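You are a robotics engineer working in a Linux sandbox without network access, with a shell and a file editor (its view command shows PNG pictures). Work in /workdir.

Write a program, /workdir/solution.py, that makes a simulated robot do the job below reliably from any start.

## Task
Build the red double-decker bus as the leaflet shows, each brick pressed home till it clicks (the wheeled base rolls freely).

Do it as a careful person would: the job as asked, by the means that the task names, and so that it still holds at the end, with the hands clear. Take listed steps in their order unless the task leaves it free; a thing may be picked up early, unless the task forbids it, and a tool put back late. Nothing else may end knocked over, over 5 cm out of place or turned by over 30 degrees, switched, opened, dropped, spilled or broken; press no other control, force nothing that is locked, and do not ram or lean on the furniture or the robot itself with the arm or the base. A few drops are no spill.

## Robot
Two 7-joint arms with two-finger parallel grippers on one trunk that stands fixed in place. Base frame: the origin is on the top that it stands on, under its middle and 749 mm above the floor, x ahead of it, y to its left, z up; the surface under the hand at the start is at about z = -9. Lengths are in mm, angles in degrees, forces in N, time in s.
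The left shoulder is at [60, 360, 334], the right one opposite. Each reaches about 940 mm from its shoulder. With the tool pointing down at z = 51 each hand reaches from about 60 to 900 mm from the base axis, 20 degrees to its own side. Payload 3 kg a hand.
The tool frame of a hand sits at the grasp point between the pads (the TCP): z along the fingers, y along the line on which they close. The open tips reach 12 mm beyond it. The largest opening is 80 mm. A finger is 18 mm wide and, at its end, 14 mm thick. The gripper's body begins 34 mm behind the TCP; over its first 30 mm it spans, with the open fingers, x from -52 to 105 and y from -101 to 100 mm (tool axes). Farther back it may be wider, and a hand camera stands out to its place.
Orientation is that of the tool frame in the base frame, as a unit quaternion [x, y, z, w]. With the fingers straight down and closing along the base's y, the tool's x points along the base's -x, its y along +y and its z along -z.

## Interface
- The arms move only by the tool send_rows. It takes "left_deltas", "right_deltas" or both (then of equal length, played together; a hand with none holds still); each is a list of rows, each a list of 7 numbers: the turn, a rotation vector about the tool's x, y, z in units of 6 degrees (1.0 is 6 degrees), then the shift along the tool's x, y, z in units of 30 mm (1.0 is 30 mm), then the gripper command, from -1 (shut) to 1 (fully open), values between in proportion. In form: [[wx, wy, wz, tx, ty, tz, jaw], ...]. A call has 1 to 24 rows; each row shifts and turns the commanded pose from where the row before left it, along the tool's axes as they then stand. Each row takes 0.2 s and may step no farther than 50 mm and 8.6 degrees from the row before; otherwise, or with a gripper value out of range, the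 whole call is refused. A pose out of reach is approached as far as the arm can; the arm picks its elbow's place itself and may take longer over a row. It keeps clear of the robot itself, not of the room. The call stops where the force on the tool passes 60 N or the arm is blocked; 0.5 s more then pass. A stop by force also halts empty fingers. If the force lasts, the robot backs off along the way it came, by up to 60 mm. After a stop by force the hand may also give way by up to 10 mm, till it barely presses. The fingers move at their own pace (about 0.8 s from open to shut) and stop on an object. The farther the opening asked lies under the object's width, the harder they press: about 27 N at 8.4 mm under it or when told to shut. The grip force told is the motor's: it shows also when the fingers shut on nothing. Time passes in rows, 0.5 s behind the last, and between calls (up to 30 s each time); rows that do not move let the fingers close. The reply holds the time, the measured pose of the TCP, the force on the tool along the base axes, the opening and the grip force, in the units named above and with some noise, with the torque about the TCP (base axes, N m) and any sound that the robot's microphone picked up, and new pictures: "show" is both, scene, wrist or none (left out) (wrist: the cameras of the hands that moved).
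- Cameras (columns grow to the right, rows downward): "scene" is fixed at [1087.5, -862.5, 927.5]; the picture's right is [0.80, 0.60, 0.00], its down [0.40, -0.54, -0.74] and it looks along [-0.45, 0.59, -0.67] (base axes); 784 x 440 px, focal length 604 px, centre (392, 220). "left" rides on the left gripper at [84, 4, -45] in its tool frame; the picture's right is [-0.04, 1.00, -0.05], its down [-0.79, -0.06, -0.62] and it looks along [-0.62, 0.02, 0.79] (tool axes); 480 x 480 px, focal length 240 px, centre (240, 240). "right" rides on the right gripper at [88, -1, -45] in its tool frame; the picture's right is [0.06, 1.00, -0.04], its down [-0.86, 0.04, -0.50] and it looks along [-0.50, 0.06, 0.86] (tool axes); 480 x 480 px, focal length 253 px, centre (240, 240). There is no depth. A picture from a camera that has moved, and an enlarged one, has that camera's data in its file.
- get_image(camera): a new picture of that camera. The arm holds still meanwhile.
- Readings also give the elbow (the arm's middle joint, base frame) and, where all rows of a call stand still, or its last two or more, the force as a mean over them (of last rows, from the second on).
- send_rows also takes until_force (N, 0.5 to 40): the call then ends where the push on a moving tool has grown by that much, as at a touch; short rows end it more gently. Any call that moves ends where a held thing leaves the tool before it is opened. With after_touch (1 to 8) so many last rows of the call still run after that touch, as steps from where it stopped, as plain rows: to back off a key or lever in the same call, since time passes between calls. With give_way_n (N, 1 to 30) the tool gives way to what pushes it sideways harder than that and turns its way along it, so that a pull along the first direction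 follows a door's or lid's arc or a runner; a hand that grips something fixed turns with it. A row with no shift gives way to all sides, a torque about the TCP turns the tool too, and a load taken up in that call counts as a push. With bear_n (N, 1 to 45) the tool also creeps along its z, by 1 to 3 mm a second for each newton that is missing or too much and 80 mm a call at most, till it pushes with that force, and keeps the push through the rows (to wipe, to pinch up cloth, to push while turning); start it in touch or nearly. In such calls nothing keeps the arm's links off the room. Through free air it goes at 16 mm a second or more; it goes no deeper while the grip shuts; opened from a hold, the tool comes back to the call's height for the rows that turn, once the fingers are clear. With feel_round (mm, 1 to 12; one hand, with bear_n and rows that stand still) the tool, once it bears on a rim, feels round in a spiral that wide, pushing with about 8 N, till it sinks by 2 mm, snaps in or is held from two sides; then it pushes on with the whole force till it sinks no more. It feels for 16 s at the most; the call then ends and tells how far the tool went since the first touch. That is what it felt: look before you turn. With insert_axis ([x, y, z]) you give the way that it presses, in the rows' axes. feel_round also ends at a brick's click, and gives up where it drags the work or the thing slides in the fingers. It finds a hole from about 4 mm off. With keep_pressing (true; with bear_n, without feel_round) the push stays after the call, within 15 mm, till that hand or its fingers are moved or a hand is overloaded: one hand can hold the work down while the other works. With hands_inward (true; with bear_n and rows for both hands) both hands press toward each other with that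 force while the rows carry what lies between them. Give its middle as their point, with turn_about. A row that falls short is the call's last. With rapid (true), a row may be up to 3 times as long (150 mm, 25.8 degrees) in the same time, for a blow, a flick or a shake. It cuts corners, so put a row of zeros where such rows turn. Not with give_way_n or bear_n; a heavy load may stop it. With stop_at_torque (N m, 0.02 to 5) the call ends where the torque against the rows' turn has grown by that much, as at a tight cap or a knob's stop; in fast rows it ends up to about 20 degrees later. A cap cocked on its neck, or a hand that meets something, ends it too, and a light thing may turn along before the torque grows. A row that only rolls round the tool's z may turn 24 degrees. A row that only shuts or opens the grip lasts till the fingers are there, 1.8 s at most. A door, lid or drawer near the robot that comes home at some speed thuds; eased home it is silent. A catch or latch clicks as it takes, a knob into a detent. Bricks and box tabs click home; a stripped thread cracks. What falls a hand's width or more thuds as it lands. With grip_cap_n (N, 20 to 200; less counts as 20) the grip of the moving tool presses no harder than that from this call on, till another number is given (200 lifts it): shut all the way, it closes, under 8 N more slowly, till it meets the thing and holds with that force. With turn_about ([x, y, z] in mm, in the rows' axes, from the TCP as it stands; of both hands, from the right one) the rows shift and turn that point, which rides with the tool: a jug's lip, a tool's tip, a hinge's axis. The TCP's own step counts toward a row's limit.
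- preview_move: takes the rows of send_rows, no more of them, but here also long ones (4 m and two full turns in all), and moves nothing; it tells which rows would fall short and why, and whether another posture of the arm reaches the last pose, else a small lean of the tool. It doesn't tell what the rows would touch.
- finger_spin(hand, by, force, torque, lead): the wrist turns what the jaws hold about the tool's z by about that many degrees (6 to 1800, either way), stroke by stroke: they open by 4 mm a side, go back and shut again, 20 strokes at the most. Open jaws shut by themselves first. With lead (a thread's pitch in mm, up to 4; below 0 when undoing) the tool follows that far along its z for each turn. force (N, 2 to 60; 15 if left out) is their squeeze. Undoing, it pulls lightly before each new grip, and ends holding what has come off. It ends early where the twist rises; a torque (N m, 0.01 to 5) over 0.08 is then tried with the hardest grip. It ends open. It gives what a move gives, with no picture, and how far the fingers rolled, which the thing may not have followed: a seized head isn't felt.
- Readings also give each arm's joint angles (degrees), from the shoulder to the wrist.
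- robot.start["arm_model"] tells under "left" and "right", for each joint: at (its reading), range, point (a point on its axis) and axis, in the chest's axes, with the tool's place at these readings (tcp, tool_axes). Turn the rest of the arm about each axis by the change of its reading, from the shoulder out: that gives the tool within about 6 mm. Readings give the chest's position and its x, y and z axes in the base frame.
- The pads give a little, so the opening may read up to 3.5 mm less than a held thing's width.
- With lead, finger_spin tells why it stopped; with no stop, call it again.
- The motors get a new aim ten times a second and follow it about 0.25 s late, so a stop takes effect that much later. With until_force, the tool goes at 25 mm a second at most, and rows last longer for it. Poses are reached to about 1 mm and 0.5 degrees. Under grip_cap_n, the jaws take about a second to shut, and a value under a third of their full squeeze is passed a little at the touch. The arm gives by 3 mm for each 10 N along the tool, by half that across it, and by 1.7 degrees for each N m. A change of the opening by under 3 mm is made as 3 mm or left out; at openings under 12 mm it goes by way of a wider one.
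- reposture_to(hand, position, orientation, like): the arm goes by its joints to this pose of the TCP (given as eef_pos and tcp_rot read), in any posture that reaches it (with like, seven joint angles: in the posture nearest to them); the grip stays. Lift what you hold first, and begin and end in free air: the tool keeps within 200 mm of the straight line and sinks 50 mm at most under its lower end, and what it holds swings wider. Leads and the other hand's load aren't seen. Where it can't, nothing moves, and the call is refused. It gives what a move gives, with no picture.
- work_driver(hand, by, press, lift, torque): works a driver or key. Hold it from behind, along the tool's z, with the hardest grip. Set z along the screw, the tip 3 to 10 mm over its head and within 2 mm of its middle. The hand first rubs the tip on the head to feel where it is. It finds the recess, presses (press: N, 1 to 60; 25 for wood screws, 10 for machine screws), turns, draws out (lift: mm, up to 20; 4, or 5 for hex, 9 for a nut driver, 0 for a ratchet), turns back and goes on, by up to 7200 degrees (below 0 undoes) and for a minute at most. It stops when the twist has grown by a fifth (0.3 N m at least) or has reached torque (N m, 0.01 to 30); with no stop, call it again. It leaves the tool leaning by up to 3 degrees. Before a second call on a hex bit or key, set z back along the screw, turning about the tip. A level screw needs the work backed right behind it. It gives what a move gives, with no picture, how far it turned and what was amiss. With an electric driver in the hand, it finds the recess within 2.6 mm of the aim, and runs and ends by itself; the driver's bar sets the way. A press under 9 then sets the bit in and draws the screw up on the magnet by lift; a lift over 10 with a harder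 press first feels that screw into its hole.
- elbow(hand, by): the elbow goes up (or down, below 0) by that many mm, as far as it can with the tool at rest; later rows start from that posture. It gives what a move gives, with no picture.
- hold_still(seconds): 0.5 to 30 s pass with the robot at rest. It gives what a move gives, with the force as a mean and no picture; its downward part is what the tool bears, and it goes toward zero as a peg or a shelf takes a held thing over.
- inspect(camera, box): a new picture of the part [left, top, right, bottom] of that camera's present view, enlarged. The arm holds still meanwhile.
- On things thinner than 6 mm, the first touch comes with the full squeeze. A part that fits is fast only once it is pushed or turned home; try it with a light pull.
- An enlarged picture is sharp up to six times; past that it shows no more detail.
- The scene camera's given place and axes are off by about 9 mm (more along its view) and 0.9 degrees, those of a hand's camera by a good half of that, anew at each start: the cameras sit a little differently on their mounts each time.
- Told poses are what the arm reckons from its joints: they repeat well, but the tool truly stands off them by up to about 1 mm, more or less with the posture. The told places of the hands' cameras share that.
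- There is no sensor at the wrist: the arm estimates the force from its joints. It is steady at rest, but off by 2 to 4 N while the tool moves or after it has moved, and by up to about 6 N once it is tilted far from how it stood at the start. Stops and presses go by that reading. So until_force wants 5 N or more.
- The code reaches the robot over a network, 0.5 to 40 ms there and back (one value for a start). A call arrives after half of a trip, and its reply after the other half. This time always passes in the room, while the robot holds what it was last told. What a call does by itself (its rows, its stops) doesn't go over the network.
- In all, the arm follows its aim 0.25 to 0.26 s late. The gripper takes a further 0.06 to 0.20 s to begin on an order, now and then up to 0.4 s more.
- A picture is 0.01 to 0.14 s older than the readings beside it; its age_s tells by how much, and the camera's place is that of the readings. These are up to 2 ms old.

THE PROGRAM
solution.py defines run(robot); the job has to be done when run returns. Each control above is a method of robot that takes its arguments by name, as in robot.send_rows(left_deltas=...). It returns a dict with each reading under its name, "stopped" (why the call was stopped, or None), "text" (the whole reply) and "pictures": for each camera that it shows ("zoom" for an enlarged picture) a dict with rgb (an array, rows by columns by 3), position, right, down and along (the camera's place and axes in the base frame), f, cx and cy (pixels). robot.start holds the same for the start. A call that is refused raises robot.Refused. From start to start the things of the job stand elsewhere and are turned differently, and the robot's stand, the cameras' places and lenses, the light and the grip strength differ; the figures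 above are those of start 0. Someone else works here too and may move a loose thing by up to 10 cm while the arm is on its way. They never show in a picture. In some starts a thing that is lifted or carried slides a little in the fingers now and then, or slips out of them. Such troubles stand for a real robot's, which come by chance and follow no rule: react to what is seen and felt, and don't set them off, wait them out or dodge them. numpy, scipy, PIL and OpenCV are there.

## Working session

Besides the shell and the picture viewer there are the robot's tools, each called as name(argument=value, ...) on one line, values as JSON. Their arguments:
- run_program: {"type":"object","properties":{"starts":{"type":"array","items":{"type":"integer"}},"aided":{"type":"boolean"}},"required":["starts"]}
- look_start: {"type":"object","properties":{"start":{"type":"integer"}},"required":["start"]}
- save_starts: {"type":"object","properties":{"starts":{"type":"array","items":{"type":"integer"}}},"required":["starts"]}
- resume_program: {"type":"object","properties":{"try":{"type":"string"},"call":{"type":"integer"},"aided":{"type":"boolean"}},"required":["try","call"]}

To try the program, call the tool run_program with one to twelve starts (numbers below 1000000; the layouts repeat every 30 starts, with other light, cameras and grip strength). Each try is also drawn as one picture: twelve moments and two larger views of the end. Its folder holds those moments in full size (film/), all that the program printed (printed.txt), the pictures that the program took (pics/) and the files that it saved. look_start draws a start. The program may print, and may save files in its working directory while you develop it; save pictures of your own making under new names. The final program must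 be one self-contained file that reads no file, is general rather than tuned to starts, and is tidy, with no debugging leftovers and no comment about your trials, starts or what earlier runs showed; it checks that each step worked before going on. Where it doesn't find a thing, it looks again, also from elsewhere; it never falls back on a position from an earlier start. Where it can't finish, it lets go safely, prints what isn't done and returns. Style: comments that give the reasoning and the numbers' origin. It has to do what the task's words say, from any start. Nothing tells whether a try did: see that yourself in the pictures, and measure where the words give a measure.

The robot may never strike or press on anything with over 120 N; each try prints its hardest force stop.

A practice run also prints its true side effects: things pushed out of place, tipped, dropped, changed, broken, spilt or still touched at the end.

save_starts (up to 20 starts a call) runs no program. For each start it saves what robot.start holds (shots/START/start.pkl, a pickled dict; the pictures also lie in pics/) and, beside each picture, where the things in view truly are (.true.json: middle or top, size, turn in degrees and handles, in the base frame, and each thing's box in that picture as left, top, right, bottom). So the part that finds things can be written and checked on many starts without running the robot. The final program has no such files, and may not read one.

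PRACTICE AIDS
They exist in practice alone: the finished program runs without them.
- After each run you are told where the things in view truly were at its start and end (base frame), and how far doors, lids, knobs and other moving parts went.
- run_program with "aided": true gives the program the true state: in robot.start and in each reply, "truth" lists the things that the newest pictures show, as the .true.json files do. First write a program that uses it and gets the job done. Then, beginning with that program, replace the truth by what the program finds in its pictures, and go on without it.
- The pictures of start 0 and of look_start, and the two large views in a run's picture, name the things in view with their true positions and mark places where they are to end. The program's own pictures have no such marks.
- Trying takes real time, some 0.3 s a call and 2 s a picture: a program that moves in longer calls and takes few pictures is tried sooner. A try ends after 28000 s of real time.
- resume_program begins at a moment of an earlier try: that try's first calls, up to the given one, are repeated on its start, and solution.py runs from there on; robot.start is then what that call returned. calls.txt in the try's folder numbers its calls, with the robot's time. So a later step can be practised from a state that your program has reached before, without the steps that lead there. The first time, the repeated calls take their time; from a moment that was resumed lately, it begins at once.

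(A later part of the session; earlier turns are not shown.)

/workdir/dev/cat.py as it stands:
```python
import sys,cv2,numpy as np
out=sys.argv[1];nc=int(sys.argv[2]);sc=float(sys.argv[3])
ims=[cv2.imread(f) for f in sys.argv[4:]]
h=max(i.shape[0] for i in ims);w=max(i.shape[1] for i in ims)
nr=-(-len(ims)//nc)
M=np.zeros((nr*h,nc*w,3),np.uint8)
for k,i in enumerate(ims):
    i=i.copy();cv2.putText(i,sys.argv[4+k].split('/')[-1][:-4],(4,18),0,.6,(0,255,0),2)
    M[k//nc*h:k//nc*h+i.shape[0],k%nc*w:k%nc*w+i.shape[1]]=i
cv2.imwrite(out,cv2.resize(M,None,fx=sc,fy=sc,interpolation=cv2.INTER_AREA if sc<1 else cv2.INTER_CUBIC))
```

```bash
cd /workdir/dev; sed -n 411,516p ../runs/028_start303/log.txt | cut -c1-170 | grep -v "^     press"; echo ======; sed -n 442,560p ../runs/028_start310/log.txt | cut -c1-170
```

```text
ADD 13 blue 2x4 brick [ 541.9  -409.32    1.86] 756.0 cpu 128.14
   straighten [ 30.  17. -33. 140.  20.  28.   3.] [ -5.  14.  -1. 141.   1.  26.  17.] [ 0.55 -0.14  0.01 -0.13  0.03  0.13]
   examine right blue 2x4 brick mark 0.95 change [ 0.24 -1.76  0.52  0.04  0.05 -0.11] z 0.52 tilt 0.06
   hover right yaw 180 lean 0.0 open 40.6 cost -7.25 mark 0.96 [0.29 0.09 0.26 0.05 0.12 0.04]
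   shut short 0.22 z 19.32 err [ 0.12 -0.32  0.32] 31.0 24.4 [ 0.6 -1.2  0.6] 768.5
   load mark 0.9 [-0.23 -0.36  0.11 -0.   -0.11 -0.04] sd [0.14 0.02 0.08 0.11 0.07 0.07]
   bus mark 0.82 [-0.07 -0.44 -0.05  0.01 -0.01 -0.11] sd [0.03 0.04 0.1  0.18 0.13 0.06] [ 34.  22.   7. 118.  -4.  40.  56.]
     stage [-0.21  0.07 -5.69  0.14 -0.11  0.14] away 0.0
   pressed 0 0 click False False [-0.53  0.03 -3.59  0.12 -0.23  0.14] [0.7 0.5 1.5]
   free? 0.82 [-2.73 -0.45 -0.34 -0.15 -0.27 -0.04]
   load mark 0.9 [-0.01  0.02 -0.01  0.02 -0.   -0.02] sd [0.14 0.02 0.08 0.11 0.07 0.07]
   bus mark 0.84 [-3.19  0.1  -0.29  0.02  0.12 -0.04] sd [0.04 0.04 0.11 0.18 0.14 0.06] [ 34.  21.   7. 118.  -4.  40.  56.]
     stage [-0.04  0.24 -5.67 -0.07  0.15 -0.11] away 0.0
      heard click 792.9
   pressed 0 0 click True True [-1.06  0.24 -0.37 -0.09  0.03 -0.11] [0.  0.5 1.2]
   straighten [ 22.  14.  23. 123.  -7.  45. -27.] [ 45.  13.  -0. 123.  -0.  45. -32.] [-0.45 -0.22  0.05  0.17  0.05 -0.08]
   examine right black 2x10 base mark 0.78 change [-0.56  0.53 -0.08  0.01 -0.13  0.34] z -0.14 tilt 0.05
   marks 0.84 0.76
   CHECK True [-0.01  0.45  0.57 -0.09  0.16 -0.09]
ADD 14 red 2x2 brick [ 322.68 -185.8     2.38] 800.6 cpu 131.05
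   examine right red 2x2 brick mark 0.95 change [ 1.19  0.13 -0.57 -0.03  0.01  0.05] z -0.57 tilt 0.03
   hover right yaw 0 lean 0.0 open 40.6 cost -7.25 mark 0.95 [ 0.04  0.4   0.32 -0.14 -0.03 -0.03]
   shut short -0.42 z 18.68 err [ 0.51  0.31 -0.32] 31.0 24.7 [-0.1  0.7  0.1] 810.6
   load mark 0.84 [-0.09  0.33  0.46  0.02  0.13  0.03] sd [0.17 0.03 0.09 0.14 0.12 0.16]
   bus mark 0.91 [ 0.17  0.72  1.11 -0.37  0.07 -0.08] sd [0.05 0.06 0.11 0.08 0.05 0.06] [  38.   18.    7.  124.   -4.   38. -121.]
     stage [-0.71 -0.24 -6.16  0.17 -0.22  0.1 ] away -1.0
     stage [-0.55  0.03 -5.86 -0.14  0.16 -0.02] away -1.0
     stage [-0.47 -0.09 -6.06 -0.14  0.16  0.1 ] away -1.0
     stage [ 0.95  0.31 -5.46  0.17 -0.22  0.1 ] away -1.0
     stage [-0.21  0.16 -6.36  0.17 -0.22 -0.02] away -1.0
   pressed 0 0 click False False [ 0.09 -0.31 -4.46 -0.03  0.04 -0.02] [0.5 0.8 1.5]
   free? 0.93 [-1.46  0.28 -0.04  0.02 -0.01  0.03]
   load mark 0.84 [ 0.2   0.   -0.09  0.06  0.26 -0.04] sd [0.17 0.03 0.09 0.14 0.12 0.16]
   bus mark 0.91 [-1.53  0.14 -0.15  0.1   0.03 -0.  ] sd [0.05 0.06 0.11 0.1  0.06 0.06] [  37.   18.    8.  124.   -4.   38. -120.]
     stage [-0.61 -0.01 -5.71 -0.07 -0.42  0.02] away -1.0
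     stage [ 0.04 -0.76 -5.71  0.    0.27  0.02] away -1.0
     stage [-0.41 -0.05 -5.81  0.    0.27  0.02] away -1.0
     stage [ 0.12  0.04 -6.02 -0.07 -0.42  0.02] away -1.0
      heard click 838.5
   pressed 0 0 click True True [-1.03 -0.1  -0.41  0.06 -0.2   0.02] [ 0.5 -0.2  0.9]
   examine right black 2x10 base mark 0.77 change [ 0.74 -0.01  0.06  0.11 -0.11  0.08] z 0.63 tilt 0.0
   marks 0.71 0.79
   CHECK True [-0.29  0.64  0.85  0.17  0.58 -0.23]
ADD 15 blue 2x4 brick [ 373.91 -399.8     1.82] 844.4 cpu 134.41
   straighten [ 17.  -8. -28. 171. -13.  16. -17.] [ -4.  -7.  -4. 171.  -2.  16. -25.] [-0.26 -0.28  0.26  0.07 -0.01 -0.05]
   examine right blue 2x4 brick mark 0.9 change [ 1.05  1.22  0.72 -0.01 -0.11 -0.03] z 0.72 tilt 0.11
   hover right yaw 0 lean 0.0 open 40.6 cost -7.25 mark 0.94 [-0.01  0.23 -0.01  0.02 -0.15  0.03]
   shut short -0.43 z 18.57 err [-0.44  0.19 -0.43] 31.0 23.8 [ 0.9 -0.1  0.9] 856.9
   load mark 0.88 [-0.08  0.34  0.22 -0.11  0.12 -0.04] sd [0.14 0.03 0.08 0.12 0.07 0.07]
   bus mark 0.87 [ 0.02  0.59 -0.85 -0.04  0.06 -0.03] sd [0.04 0.04 0.1  0.16 0.12 0.06] [   7.   19.   41.  128.  -20.   39. -105.]
     stage [ 0.35  0.2  -6.31 -0.03  0.43  0.08] away -1.0
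     stage [ 0.52  0.06 -6.21 -0.29  0.11  0.08] away -1.0
     stage [ 0.4  -0.01 -6.21  0.13 -0.28  0.08] away -1.0
     stage [ 0.46 -0.23 -5.91  0.13 -0.28  0.08] away -1.0
     stage [-0.53  0.4  -5.81  0.1   0.53  0.08] away -1.0
     stage [-0.32 -0.06 -6.31 -0.29  0.11  0.08] away -1.0
   pressed 0 0 click False False [ 0.43 -0.32 -3.71 -0.18  0.1   0.08] [ 0.7 -1.   1. ]
   free? 0.88 [ 5.9   0.28  4.07 -0.02 -3.36 -0.23]
      stopped 877.6 stopped in row 2 (right hand): the force on the tool changed by as much as was asked; the commanded pose now l [417.2  47.2 121.3] [ 0.5 -0.3 -0.7] 31
   straighten [ 17.  14.  28. 123.  -9.  45. -27.] [ 44.  13.   0. 123.  -0.  45. -33.] [-0.08 -0.28  0.15  0.08  0.27 -0.08]
   examine right black 2x10 base mark 0.65 change [-8.76 -0.2  -0.04  0.1  -0.16 -0.1 ] z -0.25 tilt 0.09
SETBACK 15 the blue 2x4 brick isn't in its place
mat [482.23 -67.19   2.53] -12.69 [169.62 349.18   0.  ] 0.83 board [271.26 -28.38  -6.47] -11.53 0.73
   find_bus 0.68 [472.26  33.35   1.16] 167.43 0.32 was [472.18  34.31   2.28]
    red 2x5 plate [618.2 -81.    2.2] 70 tilt 1 (array([ 0.62, -0.05]), [0.78, 0.72], [224, 655])
    red 2x5 plate [676.3  58.2   0.8] 152 tilt 0 (array([ 0.56, -0.08]), [0.72, 0.74], [347, 625])
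   straighten [ 20.  20.  15.  73.   2. 106.  22.] [ 27.  20.   5.  73.   5. 106.  21.] [-0.27  0.36  0.07  0.   -0.18 -0.06]
mat [482.17 -67.25   2.53] -12.73 [169.69 349.34   0.  ] 0.84 board [271.04 -28.3   -6.47] -11.6 0.74
   find_bus 0.72 [474.01  33.29   3.25] 167.44 1.14 was [472.26  33.35   1.16]
    red 2x5 plate [618.  -81.4   2.2] 70 tilt 1 (array([ 0.61, -0.08]), [0.71, 0.78], [296, 652])
    red 2x5 plate [677.1  57.    0.2] 152 tilt 0 (array([ 0.5 , -0.11]), [0.71, 0.73], [338, 602])
   hunt blue 2x4 brick still missing 0 (array([417.07,  46.31, 103.35]), np.float64(0.3899347109854008))
MOVE blue 2x4 brick [417.07  46.31 103.35] 931.9
   examine left blue 2x4 brick mark 0.9 change [-0.39  0.87 -0.61 -0.34  0.02 -0.05] z 100.21 tilt 0.28
   hover left yaw 0 lean 0.28 open 40.6 cost -7.25 mark 0.91 [ 0.19 -0.09  0.2  -0.    0.06 -0.02]
   shut short -0.44 z 118.87 err [ 0.64 -0.26 -0.34] 31.0 24.6 [-0.1 -0.9  0.1] 975.4
   free? 0.81 [ 2.21 -0.84 -0.33 -0.17 -1.11  0.22]
   load mark 0.87 [ 0.08  0.31 -0.19  0.07  0.08  0.19] sd [0.13 0.02 0.07 0.11 0.06 0.06]
   put blue 2x4 brick [ 406.99 -104.07    2.53] -102.88 tipped 0.0 lean 0.45 short 0.72 [-1.6 -2.9  1.5] [ 33.7  38.2  17.9 117.8 -23.8  27.1 -33.7]
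======
ADD 14 red 2x2 brick [553.18 -76.09   1.08] 758.4 cpu 116.37
   examine right red 2x2 brick mark 0.92 change [ 1.13  0.92 -0.02 -0.17 -0.27  0.27] z -0.02 tilt 0.32
   hover right yaw 270 lean 0.0 open 40.6 cost -7.25 mark 0.91 [-0.56 -0.18  0.46 -0.44 -0.07 -0.21]
   shut short -0.07 z 18.93 err [ 0.57 -0.54 -0.07] 30.8 41.3 [0.8 0.4 2.1] 767.6
   load mark 0.85 [-0.02  0.24 -0.1  -0.14 -0.26 -0.2 ] sd [0.15 0.03 0.08 0.14 0.13 0.16]
   bus mark 0.86 [-0.22 -0.91  1.02  0.41 -0.01  0.15] sd [0.04 0.07 0.12 0.16 0.04 0.07] [ 59.  25. -17. 115.  10.  43.  19.]
     stage [-0.2   0.05 -5.89 -0.21  0.1   0.14] away -1.0
     press [-0.03 -0.06  3.69] h 3.69 F [0.5 0.1 0.5] lead [ 0.06  0.09 -0.2 ] [ 0.16  0.15 -0.12]
     press [0.37 0.04 3.29] h 3.29 F [ 0.6 -0.8  4.1] lead [-0.25  0.05 -2.2 ] [ 0.22  0.15 -0.1 ]
     press [0.37 0.24 2.89] h 2.89 F [0.4 0.3 9.7] lead [-1.   -0.76 -4.2 ] [ 0.24  0.16 -0.05]
     press [0.67 0.34 2.69] h 2.69 F [ 1.  -0.3 12.5] lead [-2.07 -1.51 -6.4 ] [ 0.26  0.19 -0.04]
     press [-0.33 -0.06  2.49] h 2.49 F [ 0.6 -0.2 15.8] lead [-2.02 -1.9  -8.6 ] [ 0.25  0.19 -0.03]
      heard click 778.0
     press [-1.33 -0.36 -0.01] h -0.01 F [ 1.   0.6 16.1] lead [-1.21 -2.07 -8.5 ] [-0.16  0.59  0.  ]
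   pressed 0 0 click True True [ 1.51  0.31 -0.3   0.07 -0.2   0.03] [2.  0.3 2.6]
   examine right black 2x10 base mark 0.73 change [-1.44 -0.03 -0.54 -0.16 -0.11  0.04] z 0.02 tilt 0.27
   marks 0.71 0.74
   CHECK True [-0.38 -0.6   0.74 -0.44  0.73  0.49]
ADD 15 blue 2x4 brick [ 613.62 -219.51    1.07] 784.0 cpu 119.16
   examine right blue 2x4 brick mark 0.92 change [-0.54  0.61 -0.07  0.18 -0.11  0.03] z -0.07 tilt 0.21
   hover right yaw 0 lean 0.0 open 40.6 cost -7.25 mark 0.92 [ 0.06 -0.21  0.24  0.08 -0.17 -0.03]
   shut short 0.5 z 19.6 err [-0.1  -0.11  0.6 ] 30.6 40.8 [ 1.4 -1.3  1.9] 793.9
   load mark 0.85 [-0.11 -0.23  0.22  0.16 -0.11 -0.06] sd [0.11 0.03 0.07 0.12 0.07 0.07]
   bus mark 0.81 [-0.32 -0.27  0.17  0.15  0.16  0.24] sd [0.04 0.04 0.13 0.17 0.14 0.08] [ 65.  32. -26. 104.  18.  47.  12.]
     stage [-0.15  0.13 -5.91 -0.18  0.02  0.18] away -1.0
     press [ 0.32 -0.12  4.11] h 4.11 F [ 0.6 -0.4  2.1] lead [-0.29  0.15 -0.6 ] [0.1  0.37 0.07]
     press [ 0.52 -0.12  4.01] h 4.01 F [ 0.6 -1.   7.1] lead [-0.67  0.2  -2.9 ] [0.03 0.34 0.08]
     press [ 0.52 -0.12  3.91] h 3.91 F [ 0.6 -1.3 10.6] lead [-1.56 -0.3  -5.2 ] [0.04 0.28 0.11]
     press [-0.08 -0.32  3.81] h 3.81 F [ 0.3 -0.5 13.5] lead [-1.84 -0.64 -7.5 ] [0.02 0.32 0.08]
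   pressed 0 0 click False False [-0.03 -0.24 -3.81 -0.14 -0.21  0.18] [ 2.7 -0.5  1. ]
   free? 0.43 [-6.84  0.57  0.11  0.31 -0.07 -0.14]
   load mark 0.85 [ 0.05 -0.02 -0.02 -0.01  0.   -0.02] sd [0.11 0.03 0.07 0.12 0.07 0.07]
   bus mark 0.14 [-0.5  -0.22  0.25 -0.09  0.07 -0.08] sd [0.08 0.06 0.21 0.18 0.17 0.12] [ 64.  32. -25. 104.  18.  48.  12.]
   examine right black 2x10 base mark 0.52 change [ 8.58 -0.31 -0.42 -0.28 -0.08 -0.2 ] z -0.21 tilt 0.27
SETBACK 15 the black 2x10 base isn't where it was
   put blue 2x4 brick [524.12 -56.52   1.  ] 108.32 tipped 0.0 lean 0.26 short 1.34 [-0.5 -0.5  3.5] [ 43.6  34.1  -9.  123.7  11.9  23.  -83.4]
mat [541.91  11.31   1.  ] 3.27 [169.76 349.48   0.  ] 0.83 board [319.71 107.16  -8.  ] 5.64 0.87
   find_bus 0.78 [480.49  45.4    0.6 ] 17.67 0.36 was [501.03  51.72   1.19]
    blue 2x4 brick [525.3 -55.8   1.2] 108 tilt 0 (array([-0.52, -0.49]), [0.83, 0.82], [682])
    red 2x5 plate [448.1 228.    0.8] 142 tilt 0 (array([ 0.76, -0.25]), [0.87, 0.78], [438, 781])
    red 2x5 plate [518.8 336.7   0.8] 150 tilt 0 (array([ 0.7 , -0.25]), [0.72, 0.83], [328, 676])
SITE [493.73  71.39   1.  ] 3.27 from [480.49  45.4    0.6 ] 17.67
MOVE BUS [480.49  45.4    0.6 ] [493.73  71.39   1.  ] 3.27
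   examine left black 2x10 base mark 0.8 change [-2.71 -0.9   0.97  0.25  0.34  0.28] z 0.56 tilt 0.24
   hover left yaw 180 lean 0.0 open 40.6 cost -7.25 mark 0.75 [ 0.35 -0.14 -0.21 -0.11 -0.23 -0.13]
   shut short -0.55 z 92.15 err [ 0.65 -0.   -0.55] 31.6 40.6 [-0.4  0.5 -0.1] 869.0
   load mark 0.73 [-0.13 -0.32  0.46 -0.14  0.04  0.04] sd [0.05 0.07 0.06 0.12 0.06 0.08]
   put black 2x10 base [493.93  71.04   1.55] 3.02 tipped 0.0 lean 0.46 short 1.31 [0.4 0.3 1.8] [   6.5   22.    25.3  132.3  -19.7   29.1 -129.4]
   straighten [ 12.   7.  21. 132.  -3.  42. -51.] [ 33.   6.   1. 132.   0.  42. -53.] [-0.25  0.25  0.45  0.18  0.05  0.05]
   examine left black 2x10 base mark 0.7 change [ 0.04  0.58  0.18  0.36 -0.25 -0.29] z -0.38 tilt 0.44
ADD 15 blue 2x4 brick [525.31 -55.77   1.55] 880.9 cpu 139.18
   straighten [ 51.  23. -17. 126.  12.  32. -84.] [ 32.  22.   1. 126.  -2.  32. -74.] [-0.05  0.08  0.1   0.13  0.19  0.05]
   examine right blue 2x4 brick mark 0.91 change [-0.36  1.16 -0.5   0.15 -0.09  0.09] z -0.5 tilt 0.17
   hover right yaw 0 lean 0.0 open 40.6 cost -7.25 mark 0.92 [-0.08 -0.13  0.31  0.07 -0.14 -0.03]
   shut short -0.25 z 18.75 err [-0.17  0.31 -0.25] 30.8 40.4 [ 1.7 -0.5  2.4] 897.0
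   load mark 0.84 [ 0.42 -0.23  0.15  0.16 -0.13 -0.06] sd [0.11 0.03 0.07 0.11 0.07 0.07]
   bus mark 0.82 [ 0.55  1.11  0.43 -0.32  0.2   0.08] sd [0.04 0.04 0.13 0.17 0.14 0.08] [ 56.  30. -16. 105.  11.  46.  32.]
     stage [ 0.2  -0.32 -6.45 -0.17 -0.04  0.03] away -1.0
     stage [ 0.3  -0.31 -6.05  0.06  0.08 -0.31] away -1.0
     stage [-0.02 -0.02 -5.45  0.06  0.08 -0.31] away -1.0
     press [ 0.36 -0.21  4.25] h 4.25 F [ 0.1 -0.5  1.6] lead [-0.35  0.2  -1.2 ] [0.26 0.28 0.17]
     press [ 0.46 -0.11  4.05] h 4.05 F [ 0.1 -2.6  5.7] lead [-0.72  0.21 -3.4 ] [0.22 0.24 0.18]
     press [ 0.16 -0.21  3.85] h 3.85 F [ 0.  -1.3  9.1] lead [-1.31 -0.4  -5.6 ] [0.09 0.24 0.13]
     press [-0.04 -0.21  3.75] h 3.75 F [ 0.  -1.1 14. ] lead [-1.78 -0.88 -7.9 ] [0.11 0.28 0.1 ]
   pressed 0 0 click False False [ 0.57 -0.09 -3.65  0.07 -0.15 -0.31] [ 0.7 -0.4  1.7]
   free? 0.42 [-6.56 -0.66  0.14  0.16 -0.23  0.53]
   load mark 0.85 [ 0.07 -0.01 -0.04 -0.03 -0.02 -0.  ] sd [0.11 0.03 0.07 0.12 0.07 0.07]
   bus mark 0.19 [ 3.74 -1.85 -0.82 -0.08  0.07 -0.59] sd [0.06 0.07 0.2  0.19 0.18 0.13] [ 57.  31. -17. 104.  12.  47.  32.]
   examine right black 2x10 base mark 0.5 change [-11.95  -1.19  -0.02  -0.25  -0.07   0.49] z 0.03 tilt 0.24
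SETBACK 15 the black 2x10 base isn't where it was
   put blue 2x4 brick [493.15 -43.23   1.05] 93.34 tipped 0.0 lean 0.49 short 1.02 [ 1.6 -0.5  2.4] [ 38.8  32.1  -2.2 127.5   2.1  20.5 -58.4]
mat [542.1   11.07   1.05] 3.31 [169.57 349.09   0.  ] 0.8 board [319.14 105.63  -7.95] 5.16 0.81
   find_bus 0.79 [452.3   69.89   0.71] 3.39 0.46 was [493.85  72.45   1.12]
    blue 2x4 brick [494.8 -42.4   1.3] 93 tilt 1 (array([-0.5, -0.5]), [0.9, 0.86], [719])
    red 2x5 plate [448.2 228.    0.9] 142 tilt 0 (array([ 0.75, -0.26]), [0.87, 0.8], [473, 794])
    red 2x5 plate [519.  336.7   0.9] 150 tilt 0 (array([ 0.67, -0.25]), [0.72, 0.82], [329, 678])
SITE [493.93  71.04   1.05] 3.31 from [452.3   69.89   0.71] 3.39
MOVE BUS [452.3   69.89   0.71] [493.93  71.04   1.05] 3.31
   straighten [ 18.   1.  18. 139.  -1.  40.  40.] [ 18.   1.  18. 139.  -1.  40.  40.] [ 0.28  0.21  0.58 -0.04 -0.07 -0.1 ]
   examine left black 2x10 base mark 0.79 change [-2.47 -1.33  0.74  0.35  0.43  0.36] z 0.37 tilt 0.34
   hover left yaw 0 lean 0.0 open 40.6 cost -7.25 mark 0.8 [-0.07 -0.06  0.1   0.39 -0.03 -0.01]
   shut short 0.38 z 92.78 err [-0.15  0.25  0.08] 31.6 40.5 [ 1.   0.7 -0.7] 976.8
   load mark 0.73 [-0.3  -0.31  0.42 -0.14  0.01 -0.07] sd [0.04 0.06 0.04 0.09 0.03 0.06]
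   put black 2x10 base [494.41  70.97   1.42] 3.49 tipped 0.0 lean 0.13 short 1.19 [0.8 1.1 1.7] [ 18.9  20.3  13.8 132.7 -10.2  28.   44.3]
   straighten [  6.   7.  28. 132.  -5.  41. -50.] [ 29.   6.   5. 132.  -1.  41. -53.] [ 0.14  0.23  0.56 -0.01 -0.18 -0.01]
   examine left black 2x10 base mark 0.7 change [ 0.4  -0.13  0.05  0.38 -0.25  0.17] z -0.32 tilt 0.45
ADD 15 blue 2x4 brick [494.76 -42.39   1.42] 990.5 cpu 165.18
   examine right blue 2x4 brick mark 0.9 change [-0.57  1.65 -0.48  0.13 -0.14  0.06] z -0.48 tilt 0.19
   hover right yaw 0 lean 0.0 open 40.6 cost -7.25 mark 0.93 [-0.02 -0.31  0.33  0.18 -0.19  0.03]
   shut short 0.05 z 18.85 err [-0.25  0.65 -0.15] 30.8 41.4 [-0.4  0.3  2. ] 1005.9
   load mark 0.84 [ 0.07 -0.25  0.18  0.04  0.06 -0.07] sd [0.12 0.03 0.07 0.12 0.07 0.07]
   bus mark 0.81 [ 0.54  1.19  0.53 -0.36  0.19  0.17] sd [0.04 0.04 0.13 0.17 0.15 0.08] [ 60.  31. -20. 104.  14.  47.  29.]
     stage [-0.86  0.25 -5.84 -0.06  0.16  0.17] away -1.0
     stage [ 0.75  0.05 -5.94 -0.06  0.16  0.17] away -1.0
     stage [ 0.24  0.22 -5.74  0.17  0.05 -0.17] away -1.0
     press [ 0.78 -0.17  4.24] h 4.24 F [ 0.5 -0.4  1.3] lead [-0.82  0.21 -0.9 ] [0.17 0.06 0.04]
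     press [ 0.08 -0.17  3.94] h 3.94 F [ 0.7 -0.5  5.8] lead [-0.68  0.3  -3.  ] [0.11 0.07 0.01]
     press [ 0.38 -0.27  3.84] h 3.84 F [0.6 0.  9.2] lead [-1.49 -0.01 -5.3 ] [0.11 0.13 0.01]
     press [-0.22 -0.27  3.74] h 3.74 F [ 0.9 -0.9 12.8] lead [-1.65 -0.27 -7.6 ] [0.13 0.16 0.08]
   pressed 0 0 click False False [-0.22 -0.5  -3.74  0.18 -0.06 -0.29] [1.  0.3 1.2]
   free? 0.5 [-3.33 -0.83 -0.07  0.3   0.87  0.31]
   load mark 0.85 [-0.09  0.02  0.05  0.02 -0.03 -0.  ] sd [0.11 0.03 0.07 0.12 0.07 0.07]
   bus mark 0.52 [-1.93 -1.17  0.31 -0.03 -0.04  0.34] sd [0.05 0.05 0.16 0.17 0.15 0.11] [ 61.  32. -21. 104.  15.  47.  30.]
     stage [-0.11 -0.2  -5.93 -0.11 -0.05  0.05] away -1.0
     press [ 0.25 -0.26  3.93] h 3.93 F [ 0.1 -1.1  0.2] lead [-0.22  0.23 -0.4 ] [-0.01  0.08  0.22]
     press [0.15 0.24 3.73] h 3.73 F [ 0.2 -3.   5.1] lead [-0.32 -0.2  -2.6 ] [0.   0.11 0.22]
     press [ 0.55 -0.26  3.43] h 3.43 F [ 0.3 -2.   8.6] lead [-1.35 -0.73 -4.7 ] [-0.1   0.12  0.24]
     press [ 0.05 -0.06  3.23] h 3.23 F [-0.3 -2.3 12.5] lead [-1.79 -1.45 -6.9 ] [-0.1   0.08  0.23]
     press [-0.65 -0.36  2.93] h 2.93 F [-0.3 -1.6 15.4] lead [-1.71 -1.86 -9.  ] [-0.12  0.16  0.15]
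     press [-0.35 -0.36  2.93] h 2.93 F [-0.5 -0.7 18.9] lead [ -2.06  -2.25 -11.4 ] [-0.12  0.11  0.14]
      heard click 1030.0
     press [-0.55 -0.26  0.23] h 0.23 F [ 0.  -1.  19.2] lead [ -2.18  -2.62 -11.1 ] [0.06 0.28 0.04]
   pressed 0 0 click True True [ 0.95  0.01 -0.23 -0.21 -0.28  0.05] [0.6 1.1 1.2]
   examine right black 2x10 base mark 0.71 change [-16.5   -0.19  -0.14   0.04  -0.08  -0.27] z 0.36 tilt 0.19
   marks 0.62 0.73
   CHECK True [ 0.09 -0.28  0.45  0.11 -0.42 -0.23]
ADD 16 red 2x5 plate [448.22 228.02   0.95] 1036.1 cpu 169.74
   examine left red 2x5 plate mark 0.83 change [ 0.18  3.18  0.43 -0.35 -0.02  0.18] z 0.43 tilt 0.35
   hover left yaw 180 lean 0.0 open 40.6 cost -7.25 mark 0.87 [ 0.32  0.09  0.01 -0.17 -0.08  0.  ]
```

```bash
cd /workdir/dev; grep -n "" ../runs/028_start310/calls.txt | awk -F'[ :]+' '{print}' | cut -c1-170 | awk '/ (79[3-9]|80[0-9]|81[0-9])\.[0-9]/' | head -50; ls ../runs/028_start310/pics | grep png | tail -40 | tr '\n' ' '
```

```text
569:569 793.9 s send_rows
570:570 797.7 s send_rows
571:571 797.8 s inspect
572:572 797.9 s inspect
573:573 799.7 s send_rows
574:574 800.9 s send_rows
575:575 801.6 s send_rows
576:576 802.4 s send_rows
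577:577 803.1 s send_rows
578:578 803.8 s send_rows
579:579 805.0 s send_rows
580:580 805.9 s send_rows
581:581 805.9 s inspect
582:582 807.6 s send_rows
583:583 807.6 s inspect
584:584 807.7 s inspect
585:585 811.6 s send_rows
586:586 811.6 s inspect
587:587 816.2 s send_rows
588:588 818.4 s send_rows
589:589 819.5 s send_rows
705_left.png 706_zoom.png 707_zoom.png 708_zoom.png 709_zoom.png 710_zoom.png 711_zoom.png 714_right.png 715_zoom.png 716_zoom.png 717_zoom.png 718_zoom.png 719_zoom.png 720_zoom.png 721_zoom.png 722_zoom.png 727_zoom.png 729_zoom.png 733_zoom.png 739_zoom.png 742_zoom.png 744_zoom.png 748_zoom.png 749_zoom.png 761_zoom.png 763_zoom.png 764_zoom.png 777_zoom.png 780_zoom.png 782_zoom.png 788_zoom.png 789_zoom.png 799_zoom.png 805_zoom.png 820_zoom.png 822_zoom.png 824_zoom.png 830_zoom.png 831_zoom.png 850_zoom.png 
```

```bash
cd /workdir/dev; cat src/a_head.py src/d_hand.py
```

```text
"""Builds the double-decker bus of the leaflet from the loose bricks on the mat."""
from collections import Counter
from dataclasses import dataclass
from functools import lru_cache, partial
from itertools import product
from typing import NamedTuple

import cv2
import numpy as np
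from scipy.optimize import least_squares
from scipy.spatial.transform import Rotation

import pickle, time, traceback  #DEV
np.set_printoptions(precision=2, suppress=True, linewidth=200)  #DEV
def note(*a):  #DEV
    with open('log.txt', 'a') as f: print(*[round(float(x), 2) if isinstance(x, (float, np.floating)) else x for x in a], file=f)  #DEV
# ---------------------------------------------------------------- the parts
PITCH = 16.0
PLAY = 0.4
WIDTH = 2 * PITCH - PLAY
BRICK, PLATE, DECK = 19.2, 6.4, 32.0
STUD_HEIGHT, STUD_RADIUS, HOLE_RADIUS = 4.15, 4.62, 2.93
WALL, TUBE_RADIUS, BORE_RADIUS = 2.8, 6.6, 4.7
DECK_THICKNESS, TRACK, WHEEL = 10.6, 58.0, 30.0


class Kind(NamedTuple):
    colour: str
    studs: int      # along its length; every part is two studs wide
    height: float   # without the studs

    @property
    def length(self):
        return self.studs * PITCH - PLAY

    def __str__(self):
        noun = {BRICK: "brick", PLATE: "plate", DECK: "base"}[self.height]
        return f"{self.colour} 2x{self.studs} {noun}"


BASE = Kind("black", 10, DECK)
RED2, BLACK2, YELLOW2 = (Kind(colour, 2, BRICK) for colour in ("red", "black", "yellow"))
RED4, BLUE4 = (Kind(colour, 4, BRICK) for colour in ("red", "blue"))
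WHITE3, WHITE4, RED5 = Kind("white", 3, PLATE), Kind("white", 4, PLATE), Kind("red", 5, PLATE)

# Steps 2 to 7 of the leaflet, each a layer read from the rear of the bus to its front.
LEAFLET = (
    (RED4, RED4, YELLOW2),
    (BLACK2, BLUE4, BLUE4),
    (WHITE3, WHITE4, WHITE3),
    (RED4, RED4, BLACK2),
    (BLUE4, RED2, BLUE4),
    (RED5, RED5),
)


class Block(NamedTuple):
    """A part within a shape: x is its middle along the shape, z its underside.

    A shape is a tuple of blocks: a single one for a loose part, more for the bus."""
    kind: Kind
    x: float = 0.0
    z: float = 0.0

    @property
    def top(self):
        return self.z + self.kind.height

    def body(self):
        bottom = self.top - DECK_THICKNESS if self.kind == BASE else self.z + PLAY / 2
        half = self.kind.length / 2
        return (np.array([self.x - half, -WIDTH / 2, bottom]),
                np.array([self.x + half, WIDTH / 2, self.top]))

    def stud_feet(self):
        along = (np.arange(self.kind.studs) - (self.kind.studs - 1) / 2) * PITCH + self.x
        return np.array([[x, y, self.top] for x in along for y in (-PITCH / 2, PITCH / 2)])


def stacked(layers):
    """The base and the layers on it as one shape, in the order of building."""
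    blocks = [Block(BASE)]
    for layer in layers:
        level, rear = blocks[-1].top, -BASE.studs * PITCH / 2
        for kind in layer:
            blocks.append(Block(kind, rear + kind.studs * PITCH / 2, level))
            rear += kind.studs * PITCH
    return tuple(blocks)


BUS = stacked(LEAFLET)

# ---------------------------------------------------------------- geometry
# A pose is a 4x4 matrix. A twist is a shift (mm) followed by a rotation vector (degrees).
UP = np.array([0.0, 0.0, 1.0])


def turn(*vector):
    return Rotation.from_rotvec(vector, degrees=True).as_matrix()


def turn_vector(matrix):
    return Rotation.from_matrix(matrix).as_rotvec(degrees=True)


def frame(position=(0, 0, 0), axes=np.eye(3)):
    pose = np.eye(4)
    pose[:3, :3], pose[:3, 3] = axes, position
    return pose


def inverse(pose):
    return frame(-pose[:3, :3].T @ pose[:3, 3], pose[:3, :3].T)


def place(pose, points):
    return np.asarray(points, float) @ pose[:3, :3].T + pose[:3, 3]


def raised(pose, height):
    return frame(height * UP) @ pose


def twisted(pose, twist):
    """The pose after a twist given in its own axes."""
    return pose @ frame(twist[:3], turn(*twist[3:]))


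def twist_between(first, second):
    step = inverse(first) @ second
    return np.r_[step[:3, 3], turn_vector(step[:3, :3])]


def unit(vectors):
    return vectors / (np.linalg.norm(vectors, axis=-1, keepdims=True) + 1e-12)


def heading(vector):
    return np.degrees(np.arctan2(vector[1], vector[0]))


def wrap(angle, period=360.0):
    return (angle + period / 2) % period - period / 2


def tilt_of(pose):
    return np.degrees(np.arccos(np.clip(pose[2, 2], -1, 1)))


class Box(NamedTuple):
    pose: np.ndarray
    low: np.ndarray
    high: np.ndarray

    def corners(self):
        return place(self.pose, list(product(*zip(self.low, self.high))))

    def grown(self, margin):
        return Box(self.pose, np.subtract(self.low, margin), np.add(self.high, margin))

    def grid(self, step):
        """Points all through the box, its faces included, at most step apart."""
        lines = [np.linspace(a, b, int(np.ceil((b - a) / step)) + 1) for a, b in zip(self.low, self.high)]
        return place(self.pose, np.stack(np.meshgrid(*lines), axis=-1).reshape(-1, 3))

    def hides(self, points, eye):
        """For each point: does its line of sight to the eye pass through this box?"""
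        back = inverse(self.pose)
        start = place(back, points)
        way = place(back, eye) - start + 1e-9
        first, second = (self.low - start) / way, (self.high - start) / way
        enter = np.minimum(first, second).max(axis=1)
        leave = np.maximum(first, second).min(axis=1)
        return (enter < leave) & (leave > 0) & (enter < 1)



def inset(box, points):
    """How far the points lie inside the box's outline as seen from above; negative outside."""
    local = place(inverse(box.pose), points)[..., :2]
    return np.minimum(local - box.low[:2], box.high[:2] - local).min(axis=-1)


def clearance(poses, boxes, obstacles):
    """For each pose: at least how far the boxes that ride on it stay from the obstacles.

    This is the widest gap along any face's normal; it is negative where they overlap."""
    least = np.full(len(poses), np.inf)
    for box, other in product(boxes, obstacles):
        half, other_half = (np.subtract(each.high, each.low) / 2 for each in (box, other))
        relative = inverse(other.pose @ frame(other.low + other_half)) @ poses @ (box.pose @ frame(box.low + half))
        axes, middle = relative[:, :3, :3], relative[:, None, :3, 3]
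        gaps = np.hstack([abs(middle[:, 0]) - other_half - abs(axes) @ half,
                          abs(middle @ axes)[:, 0] - half - other_half @ abs(axes)])
        least = np.minimum(least, gaps.max(axis=1))
    return least

# ---------------------------------------------------------------- the hands
DOWN = np.diag([-1.0, 1.0, -1.0])
TIP = 12.5             # the fingertips reach this far beyond the TCP
FULL_OPENING = 80.0
# From shoulder to wrist the arm's model gives 205 mm when folded and 720 mm when stretched.
FOLDED, STRETCHED = 213.0, 708.0
WRIST_BACK, WRIST_ASIDE = 207.0, 88.0   # from the TCP to the wrist, by the same model
# The last joint turns 164 degrees either way; the rest is left for the elbow's swing.
ROLL_RANGE = 148.0
WRIST = Box(frame(), np.array([-60, -90, -60]), np.array([60, 90, 45]))   # its housing, in its own frame
ZOOM = 4


class Setback(Exception):
    """A step went wrong in a way that a fresh look and another try may mend."""


def view_of(picture):
    axes = Rotation.from_matrix(np.c_[picture["right"], picture["down"], picture["along"]]).as_matrix()
    return View(np.asarray(picture["rgb"]), frame(picture["position"], axes),
                picture["f"], (picture["cx"], picture["cy"]))


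def pointing_down(position, yaw, lean=0.0):
    """A tool pose. At yaw 0 the camera is on the robot's side; lean turns its view further down."""
    return frame(position, turn(0, 0, yaw) @ turn(0, lean, 0) @ DOWN)


def fingers(opening):
    """Both fingers in the tool's frame: the tips, and the shanks that slant outward above them."""
    sections = (([-9.5, opening / 2, -9], [9.5, opening / 2 + 14, TIP]),
                ([-10.5, opening / 2 + 2, -18], [10.5, opening / 2 + 20, -9]),
                ([-10.5, opening / 2 + 2, -34], [10.5, opening / 2 + 28, -18]))
    return [Box(frame(axes=turn(0, 0, yaw)), np.array(low), np.array(high))
            for low, high in sections for yaw in (0, 180)]


class Hand:
    """One arm with its gripper and camera."""

    def __init__(self, robot, side):
        self.robot, self.side, self.reply = robot, side, robot.start
        self.shoulder = np.add(robot.start["chest position"], robot.start["arm_model"][side]["point"][0])
        self.outward = np.sign(self.shoulder[1])
        self.opening = FULL_OPENING   # as asked
        self.load = None              # the held thing, with its pose in the tool's frame
        self.lens = view_of(robot.start["pictures"][side])
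        self.told_mount = inverse(self.pose) @ self.lens.camera
        self.mount = self.told_mount  # the camera in the tool's frame
        self.calibrated = False
        self.aim = self.pose          # where the motors are taken to aim; rows count from there
        self.bus_level = None         # the height at which this hand last saw the bus stand

    def reading(self, name):
        return np.array(self.reply[f"{self.side}_{name}"], float)

    @property
    def pose(self):
        return frame(self.reading("eef_pos"), Rotation.from_quat(self.reading("tcp_rot")).as_matrix())

    def heard_click(self):
        return "click" in str(self.reply.get("heard"))

    def body(self):
        """The hand behind the fingers, in the tool's frame: gripper, plug, camera and wrist."""
        camera = self.mount[:3, 3]
        spans = (([-33, -102, -110], [33, 102, -34]), ([-53, -30, -110], [0, 30, -34]),
                 (camera + [-60, -28, -60], camera + [28, 28, 16]), ([-75, -75, -260], [75, 75, -105]))
        return [Box(frame(), np.array(low), np.array(high)) for low, high in spans]

    def roll(self, poses):
        """For each tool pose: about how far the last joint stands from the middle of its range."""
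        bearing = heading((poses[:, :3, 3] - self.shoulder).T)
        return wrap(heading(poses[:, :3, 1].T) - 90 - bearing + 45 * self.outward)

    def wrists(self, poses):
        """For each tool pose: the frame of the wrist, with x away from the shoulder and z as the tool's."""
        along = poses[:, :3, 2]
        behind = poses[:, :3, 3] - WRIST_BACK * along
        across = unit(np.cross(along, behind - self.shoulder))
        wrists = poses.copy()
        wrists[:, :3, 0], wrists[:, :3, 1] = np.cross(across, along), across
        wrists[:, :3, 3] = behind - WRIST_ASIDE * wrists[:, :3, 0]
        return wrists

    def reaches(self, poses, spare=0.0):
        """For each tool pose: do the joints allow it, and the way straight up from it?"""
        wrist = self.wrists(poses)[:, :3, 3] - self.shoulder
        # The wrist bends far enough to point the fingers back at the shoulder, but only some
        # 25 degrees away from it. Pointing them sideways uses up part of the last joint's range.
        away = unit(wrist * [1, 1, 0])
        forward, sideways = (away * poses[:, :3, 2]).sum(axis=1), abs(np.cross(away, poses[:, :3, 2])[:, 2])
        return ((np.linalg.norm(wrist[:, :2], axis=1) > FOLDED + spare) & (np.linalg.norm(wrist, axis=1) < STRETCHED - spare)
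                & (forward < 0.45) & (sideways < 0.7) & (abs(self.roll(poses)) < ROLL_RANGE - 60 * sideways))

    def follow(self, poses, pace=45.0, rest=1, **options):
        """Moves through the poses at pace mm a row, then rests for some rows. Returns why it stopped, if it did."""
        rows = []
        for goal in poses:
            step = twist_between(self.aim, goal)
            count = int(max(np.linalg.norm(step[:3]) / pace, np.linalg.norm(step[3:]) / 8.4)) + 1
            rows += [np.r_[step[3:] / 6, step[:3] @ turn(*step[3:] * k / count) / 30] / count for k in range(count)]
            self.aim = goal
        rows = [[*map(float, row), float(2 * self.opening / FULL_OPENING - 1)] for row in rows + [np.zeros(6)] * rest]
        try:
            for first in range(0, len(rows), 24):
                self.reply = self.robot.send_rows(**{f"{self.side}_deltas": rows[first:first + 24]}, **options)
                if self.reply.get('heard'): note('      heard', self.reply['heard'], self.reply['time'])  #DEV
                if self.load and self.reading("opening") < PLATE / 2:
                    kind, self.load = self.load.kind, None
                    note('      SLIP', self.reply['time'], self.reading('eef_pos'))  #DEV
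                    raise Setback(f"the {kind} slipped out of the fingers")
                if self.reply["stopped"]:
                    note('      stopped', self.reply['time'], self.reply['stopped'][:110], self.reading('eef_pos'), self.reading('wrist_force'), self.reading('opening'))  #DEV
                    return self.reply["stopped"]
            return None
        finally:
            # A small miss is mostly chance, and only a share of it is mended by the next move.
            miss = twist_between(self.aim, self.pose)
            chance = not self.reply["stopped"] and np.linalg.norm(miss) < 2
            self.aim = twisted(self.aim, miss * (0.4 if chance else 1))

    def straighten(self):
        """Swings the elbow back above the line from shoulder to wrist, while the tool stays put.

        Left to itself the elbow wanders sideways from move to move, towards the furniture.
        It comes back in steps of 25 degrees, on which the tool strays by less than 10 mm."""
        pose, joints = self.aim, self.reading("joint angles")
        upright = joints * [0, np.cos(np.radians(joints[2])), 0, 1, 0, 1, 0]
        upright[0] = -self.outward * heading(self.wrists(pose[None])[0, :3, 3] - self.shoulder)
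        upright[6] = self.outward * self.roll(pose[None])[0] - 45
        steps = int((abs(joints[2]) + 12) // 25)
        for step in range(1, steps + 1):
            try:
                self.reply = self.robot.reposture_to(
                    hand=self.side, position=pose[:3, 3].tolist(),
                    orientation=Rotation.from_matrix(pose[:3, :3]).as_quat().tolist(),
                    like=(joints + (upright - joints) * step / steps).tolist())
            except self.robot.Refused:
                note('   straighten refused', traceback.format_exc()[-200:])  #DEV
                return
        if steps: note('   straighten', joints.round(), self.reading('joint angles').round(), twist_between(pose, self.pose))  #DEV

    def set_opening(self, opening):
        self.opening = min(opening, FULL_OPENING)
        self.follow([], rest=2)

    def corrected(self, told):
        """A view of this hand's camera with the calibrated mount in place of the told one."""
        tool = told.camera @ inverse(self.told_mount)
        return View(told.rgb, tool @ self.mount, told.f, told.centre, told.blockers)

    def picture(self, box=None):
        """A new picture, or an enlarged part of it, with the camera's pose as told."""
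        if box is None:
            view = view_of(self.robot.get_image(camera=self.side)["pictures"][self.side])
        else:
            view = view_of(self.robot.inspect(camera=self.side, box=[int(edge) for edge in box])["pictures"]["zoom"])
        tool = view.camera @ inverse(self.told_mount)
        view.blockers = [Box(tool @ box.pose, box.low, box.high).grown(1) for box in fingers(self.reading("opening"))]
        return view

    def pixels_of(self, points):
        """Where the points fall in a plain picture taken from here, drawn in to its border."""
        view = View(self.lens.rgb, self.pose @ self.mount, self.lens.f, self.lens.centre)
        return np.clip(view.project(points), 0, view.size - 1).astype(int)

    def look(self, box):
        """A view that is enlarged as far as still shows the box; beyond six times nothing is gained."""
        pixels = self.pixels_of(box.corners())
        side = int(max(np.ptp(pixels, axis=0).max(), self.lens.size[0] / 6))
        corner = np.clip((pixels.min(axis=0) + pixels.max(axis=0) - side) // 2, 0, self.lens.size - side)
        return self.corrected(self.picture([*corner, *(corner + side)]))

    def panorama(self, box):
        """A plain picture, and a large one in which the box is covered with enlarged tiles; both as told."""
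        wide = self.picture()
        large = cv2.resize(wide.rgb, None, fx=ZOOM, fy=ZOOM, interpolation=cv2.INTER_CUBIC)
        pixels, size = self.pixels_of(box.grid(20)), wide.size[0]
        side = size // ZOOM
        first = np.minimum(pixels.min(axis=0), size - (np.ptp(pixels, axis=0) // side + 1) * side)
        for corner in np.unique(first + (pixels - first) // side * side, axis=0):
            left, top = ZOOM * corner
            tile = self.picture([*corner, *(corner + side)])
            large[top:top + size, left:left + size] = cv2.resize(tile.rgb, (size, size))
        return wide, View(large, wide.camera, ZOOM * wide.f, ZOOM * wide.centre, wide.blockers)
```

```bash
cd /workdir/dev; P=../runs/028_start310/pics; python cat.py o.png 3 1 $P/571_zoom.png $P/572_zoom.png $P/581_zoom.png $P/583_zoom.png $P/584_zoom.png $P/586_zoom.png; ls -la o.png
```

```text
[ WARN:0@0.007] global loadsave.cpp:275 findDecoder imread_('../runs/028_start310/pics/571_zoom.png'): can't open/read file: check file path/integrity
[ WARN:0@0.007] global loadsave.cpp:275 findDecoder imread_('../runs/028_start310/pics/572_zoom.png'): can't open/read file: check file path/integrity
[ WARN:0@0.007] global loadsave.cpp:275 findDecoder imread_('../runs/028_start310/pics/581_zoom.png'): can't open/read file: check file path/integrity
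[ WARN:0@0.007] global loadsave.cpp:275 findDecoder imread_('../runs/028_start310/pics/583_zoom.png'): can't open/read file: check file path/integrity
[ WARN:0@0.007] global loadsave.cpp:275 findDecoder imread_('../runs/028_start310/pics/584_zoom.png'): can't open/read file: check file path/integrity
[ WARN:0@0.007] global loadsave.cpp:275 findDecoder imread_('../runs/028_start310/pics/586_zoom.png'): can't open/read file: check file path/integrity
Traceback (most recent call last):
  File "/workdir/dev/cat.py", line 4, in <module>
    h=max(i.shape[0] for i in ims);w=max(i.shape[1] for i in ims)
  File "/workdir/dev/cat.py", line 4, in <genexpr>
    h=max(i.shape[0] for i in ims);w=max(i.shape[1] for i in ims)
          ^^^^^^^
AttributeError: 'NoneType' object has no attribute 'shape'
ls: cannot access 'o.png': No such file or directory
```

View /workdir/dev/o.png

```text
The path /workdir/dev/o.png does not exist. Please provide a valid path.
```

```bash
cd /workdir/dev; ls ../runs/028_start310/pics | grep png | awk -F_ '$1>540' | tr '\n' ' '; echo; sed -n 735,770p ../runs/028_start310/calls.txt | tr '\n' ';'; echo; ls ../runs/028_start303/pics | grep png | awk -F_ '$1>660' | tr '\n' ' '; awk '$2>855 && $2<890' ../runs/028_start303/calls.txt | tr '\n' ';';  awk '$2>1000 && $2<1040' ../runs/028_start303/calls.txt | tr '\n' ';'
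```

```text
546_zoom.png 548_zoom.png 550_zoom.png 554_zoom.png 555_zoom.png 565_zoom.png 570_zoom.png 585_zoom.png 587_zoom.png 589_zoom.png 593_zoom.png 594_zoom.png 607_zoom.png 609_zoom.png 611_zoom.png 615_zoom.png 616_zoom.png 625_zoom.png 627_zoom.png 628_zoom.png 630_zoom.png 637_left.png 638_zoom.png 639_zoom.png 640_zoom.png 641_zoom.png 642_zoom.png 643_zoom.png 646_right.png 647_zoom.png 648_zoom.png 649_zoom.png 650_zoom.png 651_zoom.png 652_zoom.png 653_zoom.png 654_zoom.png 657_zoom.png 660_zoom.png 665_zoom.png 671_zoom.png 675_zoom.png 677_zoom.png 681_zoom.png 682_zoom.png 693_zoom.png 695_zoom.png 696_zoom.png 699_zoom.png 705_left.png 706_zoom.png 707_zoom.png 708_zoom.png 709_zoom.png 710_zoom.png 711_zoom.png 714_right.png 715_zoom.png 716_zoom.png 717_zoom.png 718_zoom.png 719_zoom.png 720_zoom.png 721_zoom.png 722_zoom.png 727_zoom.png 729_zoom.png 733_zoom.png 739_zoom.png 742_zoom.png 744_zoom.png 748_zoom.png 749_zoom.png 761_zoom.png 763_zoom.png 764_zoom.png 777_zoom.png 780_zoom.png 782_zoom.png 788_zoom.png 789_zoom.png 799_zoom.png 805_zoom.png 820_zoom.png 822_zoom.png 824_zoom.png 830_zoom.png 831_zoom.png 850_zoom.png 
735 1052.7 s send_rows;736 1053.6 s send_rows;737 1054.9 s send_rows;738 1060.1 s send_rows;739 1060.2 s inspect;740 1060.3 s inspect;741 1062.0 s send_rows;742 1063.2 s send_rows;743 1064.3 s send_rows;744 1065.0 s send_rows;745 1065.8 s send_rows;746 1066.5 s send_rows;747 1067.2 s send_rows;748 1068.4 s send_rows;749 1069.3 s send_rows;750 1069.4 s inspect;751 1070.7 s send_rows;752 1071.8 s send_rows;753 1075.4 s send_rows;754 1076.6 s reposture_to;755 1076.6 s inspect;756 1080.0 s send_rows;757 1083.5 s send_rows;758 1084.4 s send_rows;759 1085.2 s send_rows;760 1085.9 s send_rows;761 1086.7 s send_rows;762 1087.4 s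 send_rows;763 1088.1 s send_rows;764 1088.9 s send_rows;765 1089.6 s send_rows;766 1090.3 s send_rows;767 1091.1 s send_rows;768 1092.6 s send_rows;769 1096.2 s send_rows;770 1096.2 s inspect;
661_zoom.png 662_zoom.png 666_left.png 667_zoom.png 668_zoom.png 669_zoom.png 670_zoom.png 671_zoom.png 672_zoom.png 673_zoom.png 674_zoom.png 675_zoom.png 676_zoom.png 677_zoom.png 678_zoom.png 681_right.png 682_zoom.png 683_zoom.png 684_zoom.png 685_zoom.png 686_zoom.png 687_zoom.png 688_zoom.png 689_zoom.png 690_zoom.png 691_zoom.png 692_zoom.png 693_zoom.png 697_zoom.png 699_zoom.png 703_zoom.png 705_zoom.png 711_zoom.png 713_zoom.png 717_zoom.png 718_zoom.png 727_zoom.png 732_zoom.png 746_zoom.png 748_zoom.png 750_zoom.png 756_zoom.png 757_zoom.png 773_zoom.png 777_zoom.png 779_zoom.png 786_zoom.png 787_zoom.png 802_zoom.png 574 855.5 s send_rows;575 856.9 s send_rows;576 862.1 s send_rows;577 862.1 s inspect;578 862.2 s inspect;579 864.1 s send_rows;580 865.2 s send_rows;581 866.4 s send_rows;582 867.5 s send_rows;583 868.6 s send_rows;584 869.8 s send_rows;585 870.9 s send_rows;586 871.7 s send_rows;587 872.4 s send_rows;588 873.1 s send_rows;589 873.9 s send_rows;590 875.0 s send_rows;591 875.9 s send_rows;592 876.0 s inspect;593 877.6 s send_rows;594 878.3 s send_rows;595 879.4 s send_rows;596 883.0 s send_rows;597 884.5 s reposture_to;598 884.6 s inspect;669 1000.6 s send_rows;670 1004.2 s send_rows;671 1004.3 s inspect;672 1004.4 s inspect;673 1006.3 s send_rows;674 1007.4 s send_rows;675 1008.1 s send_rows;676 1008.9 s send_rows;677 1009.6 s send_rows;678 1010.4 s send_rows;679 1011.5 s send_rows;680 1012.5 s send_rows;681 1012.5 s inspect;682 1013.8 s send_rows;683 1014.9 s send_rows;684 1018.5 s send_rows;685 1018.5 s inspect;686 1021.7 s send_rows;687 1025.2 s send_rows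;688 1026.2 s send_rows;689 1026.9 s send_rows;690 1027.6 s send_rows;691 1028.4 s send_rows;692 1029.1 s send_rows;693 1029.8 s send_rows;694 1030.6 s send_rows;695 1031.3 s send_rows;696 1032.1 s send_rows;697 1033.4 s send_rows;698 1037.0 s send_rows;699 1037.0 s inspect;
```

```bash
cd /workdir/dev; P=../runs/028_start310/pics; Q=../runs/028_start303/pics; python cat.py o.png 4 0.9 $P/616_zoom.png $P/625_zoom.png $P/628_zoom.png $P/630_zoom.png $Q/718_zoom.png $Q/727_zoom.png $Q/732_zoom.png $Q/746_zoom.png; ls -la o.png
```

```text
-rw-r--r-- 1 agent agent 2309047 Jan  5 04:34 o.png
```

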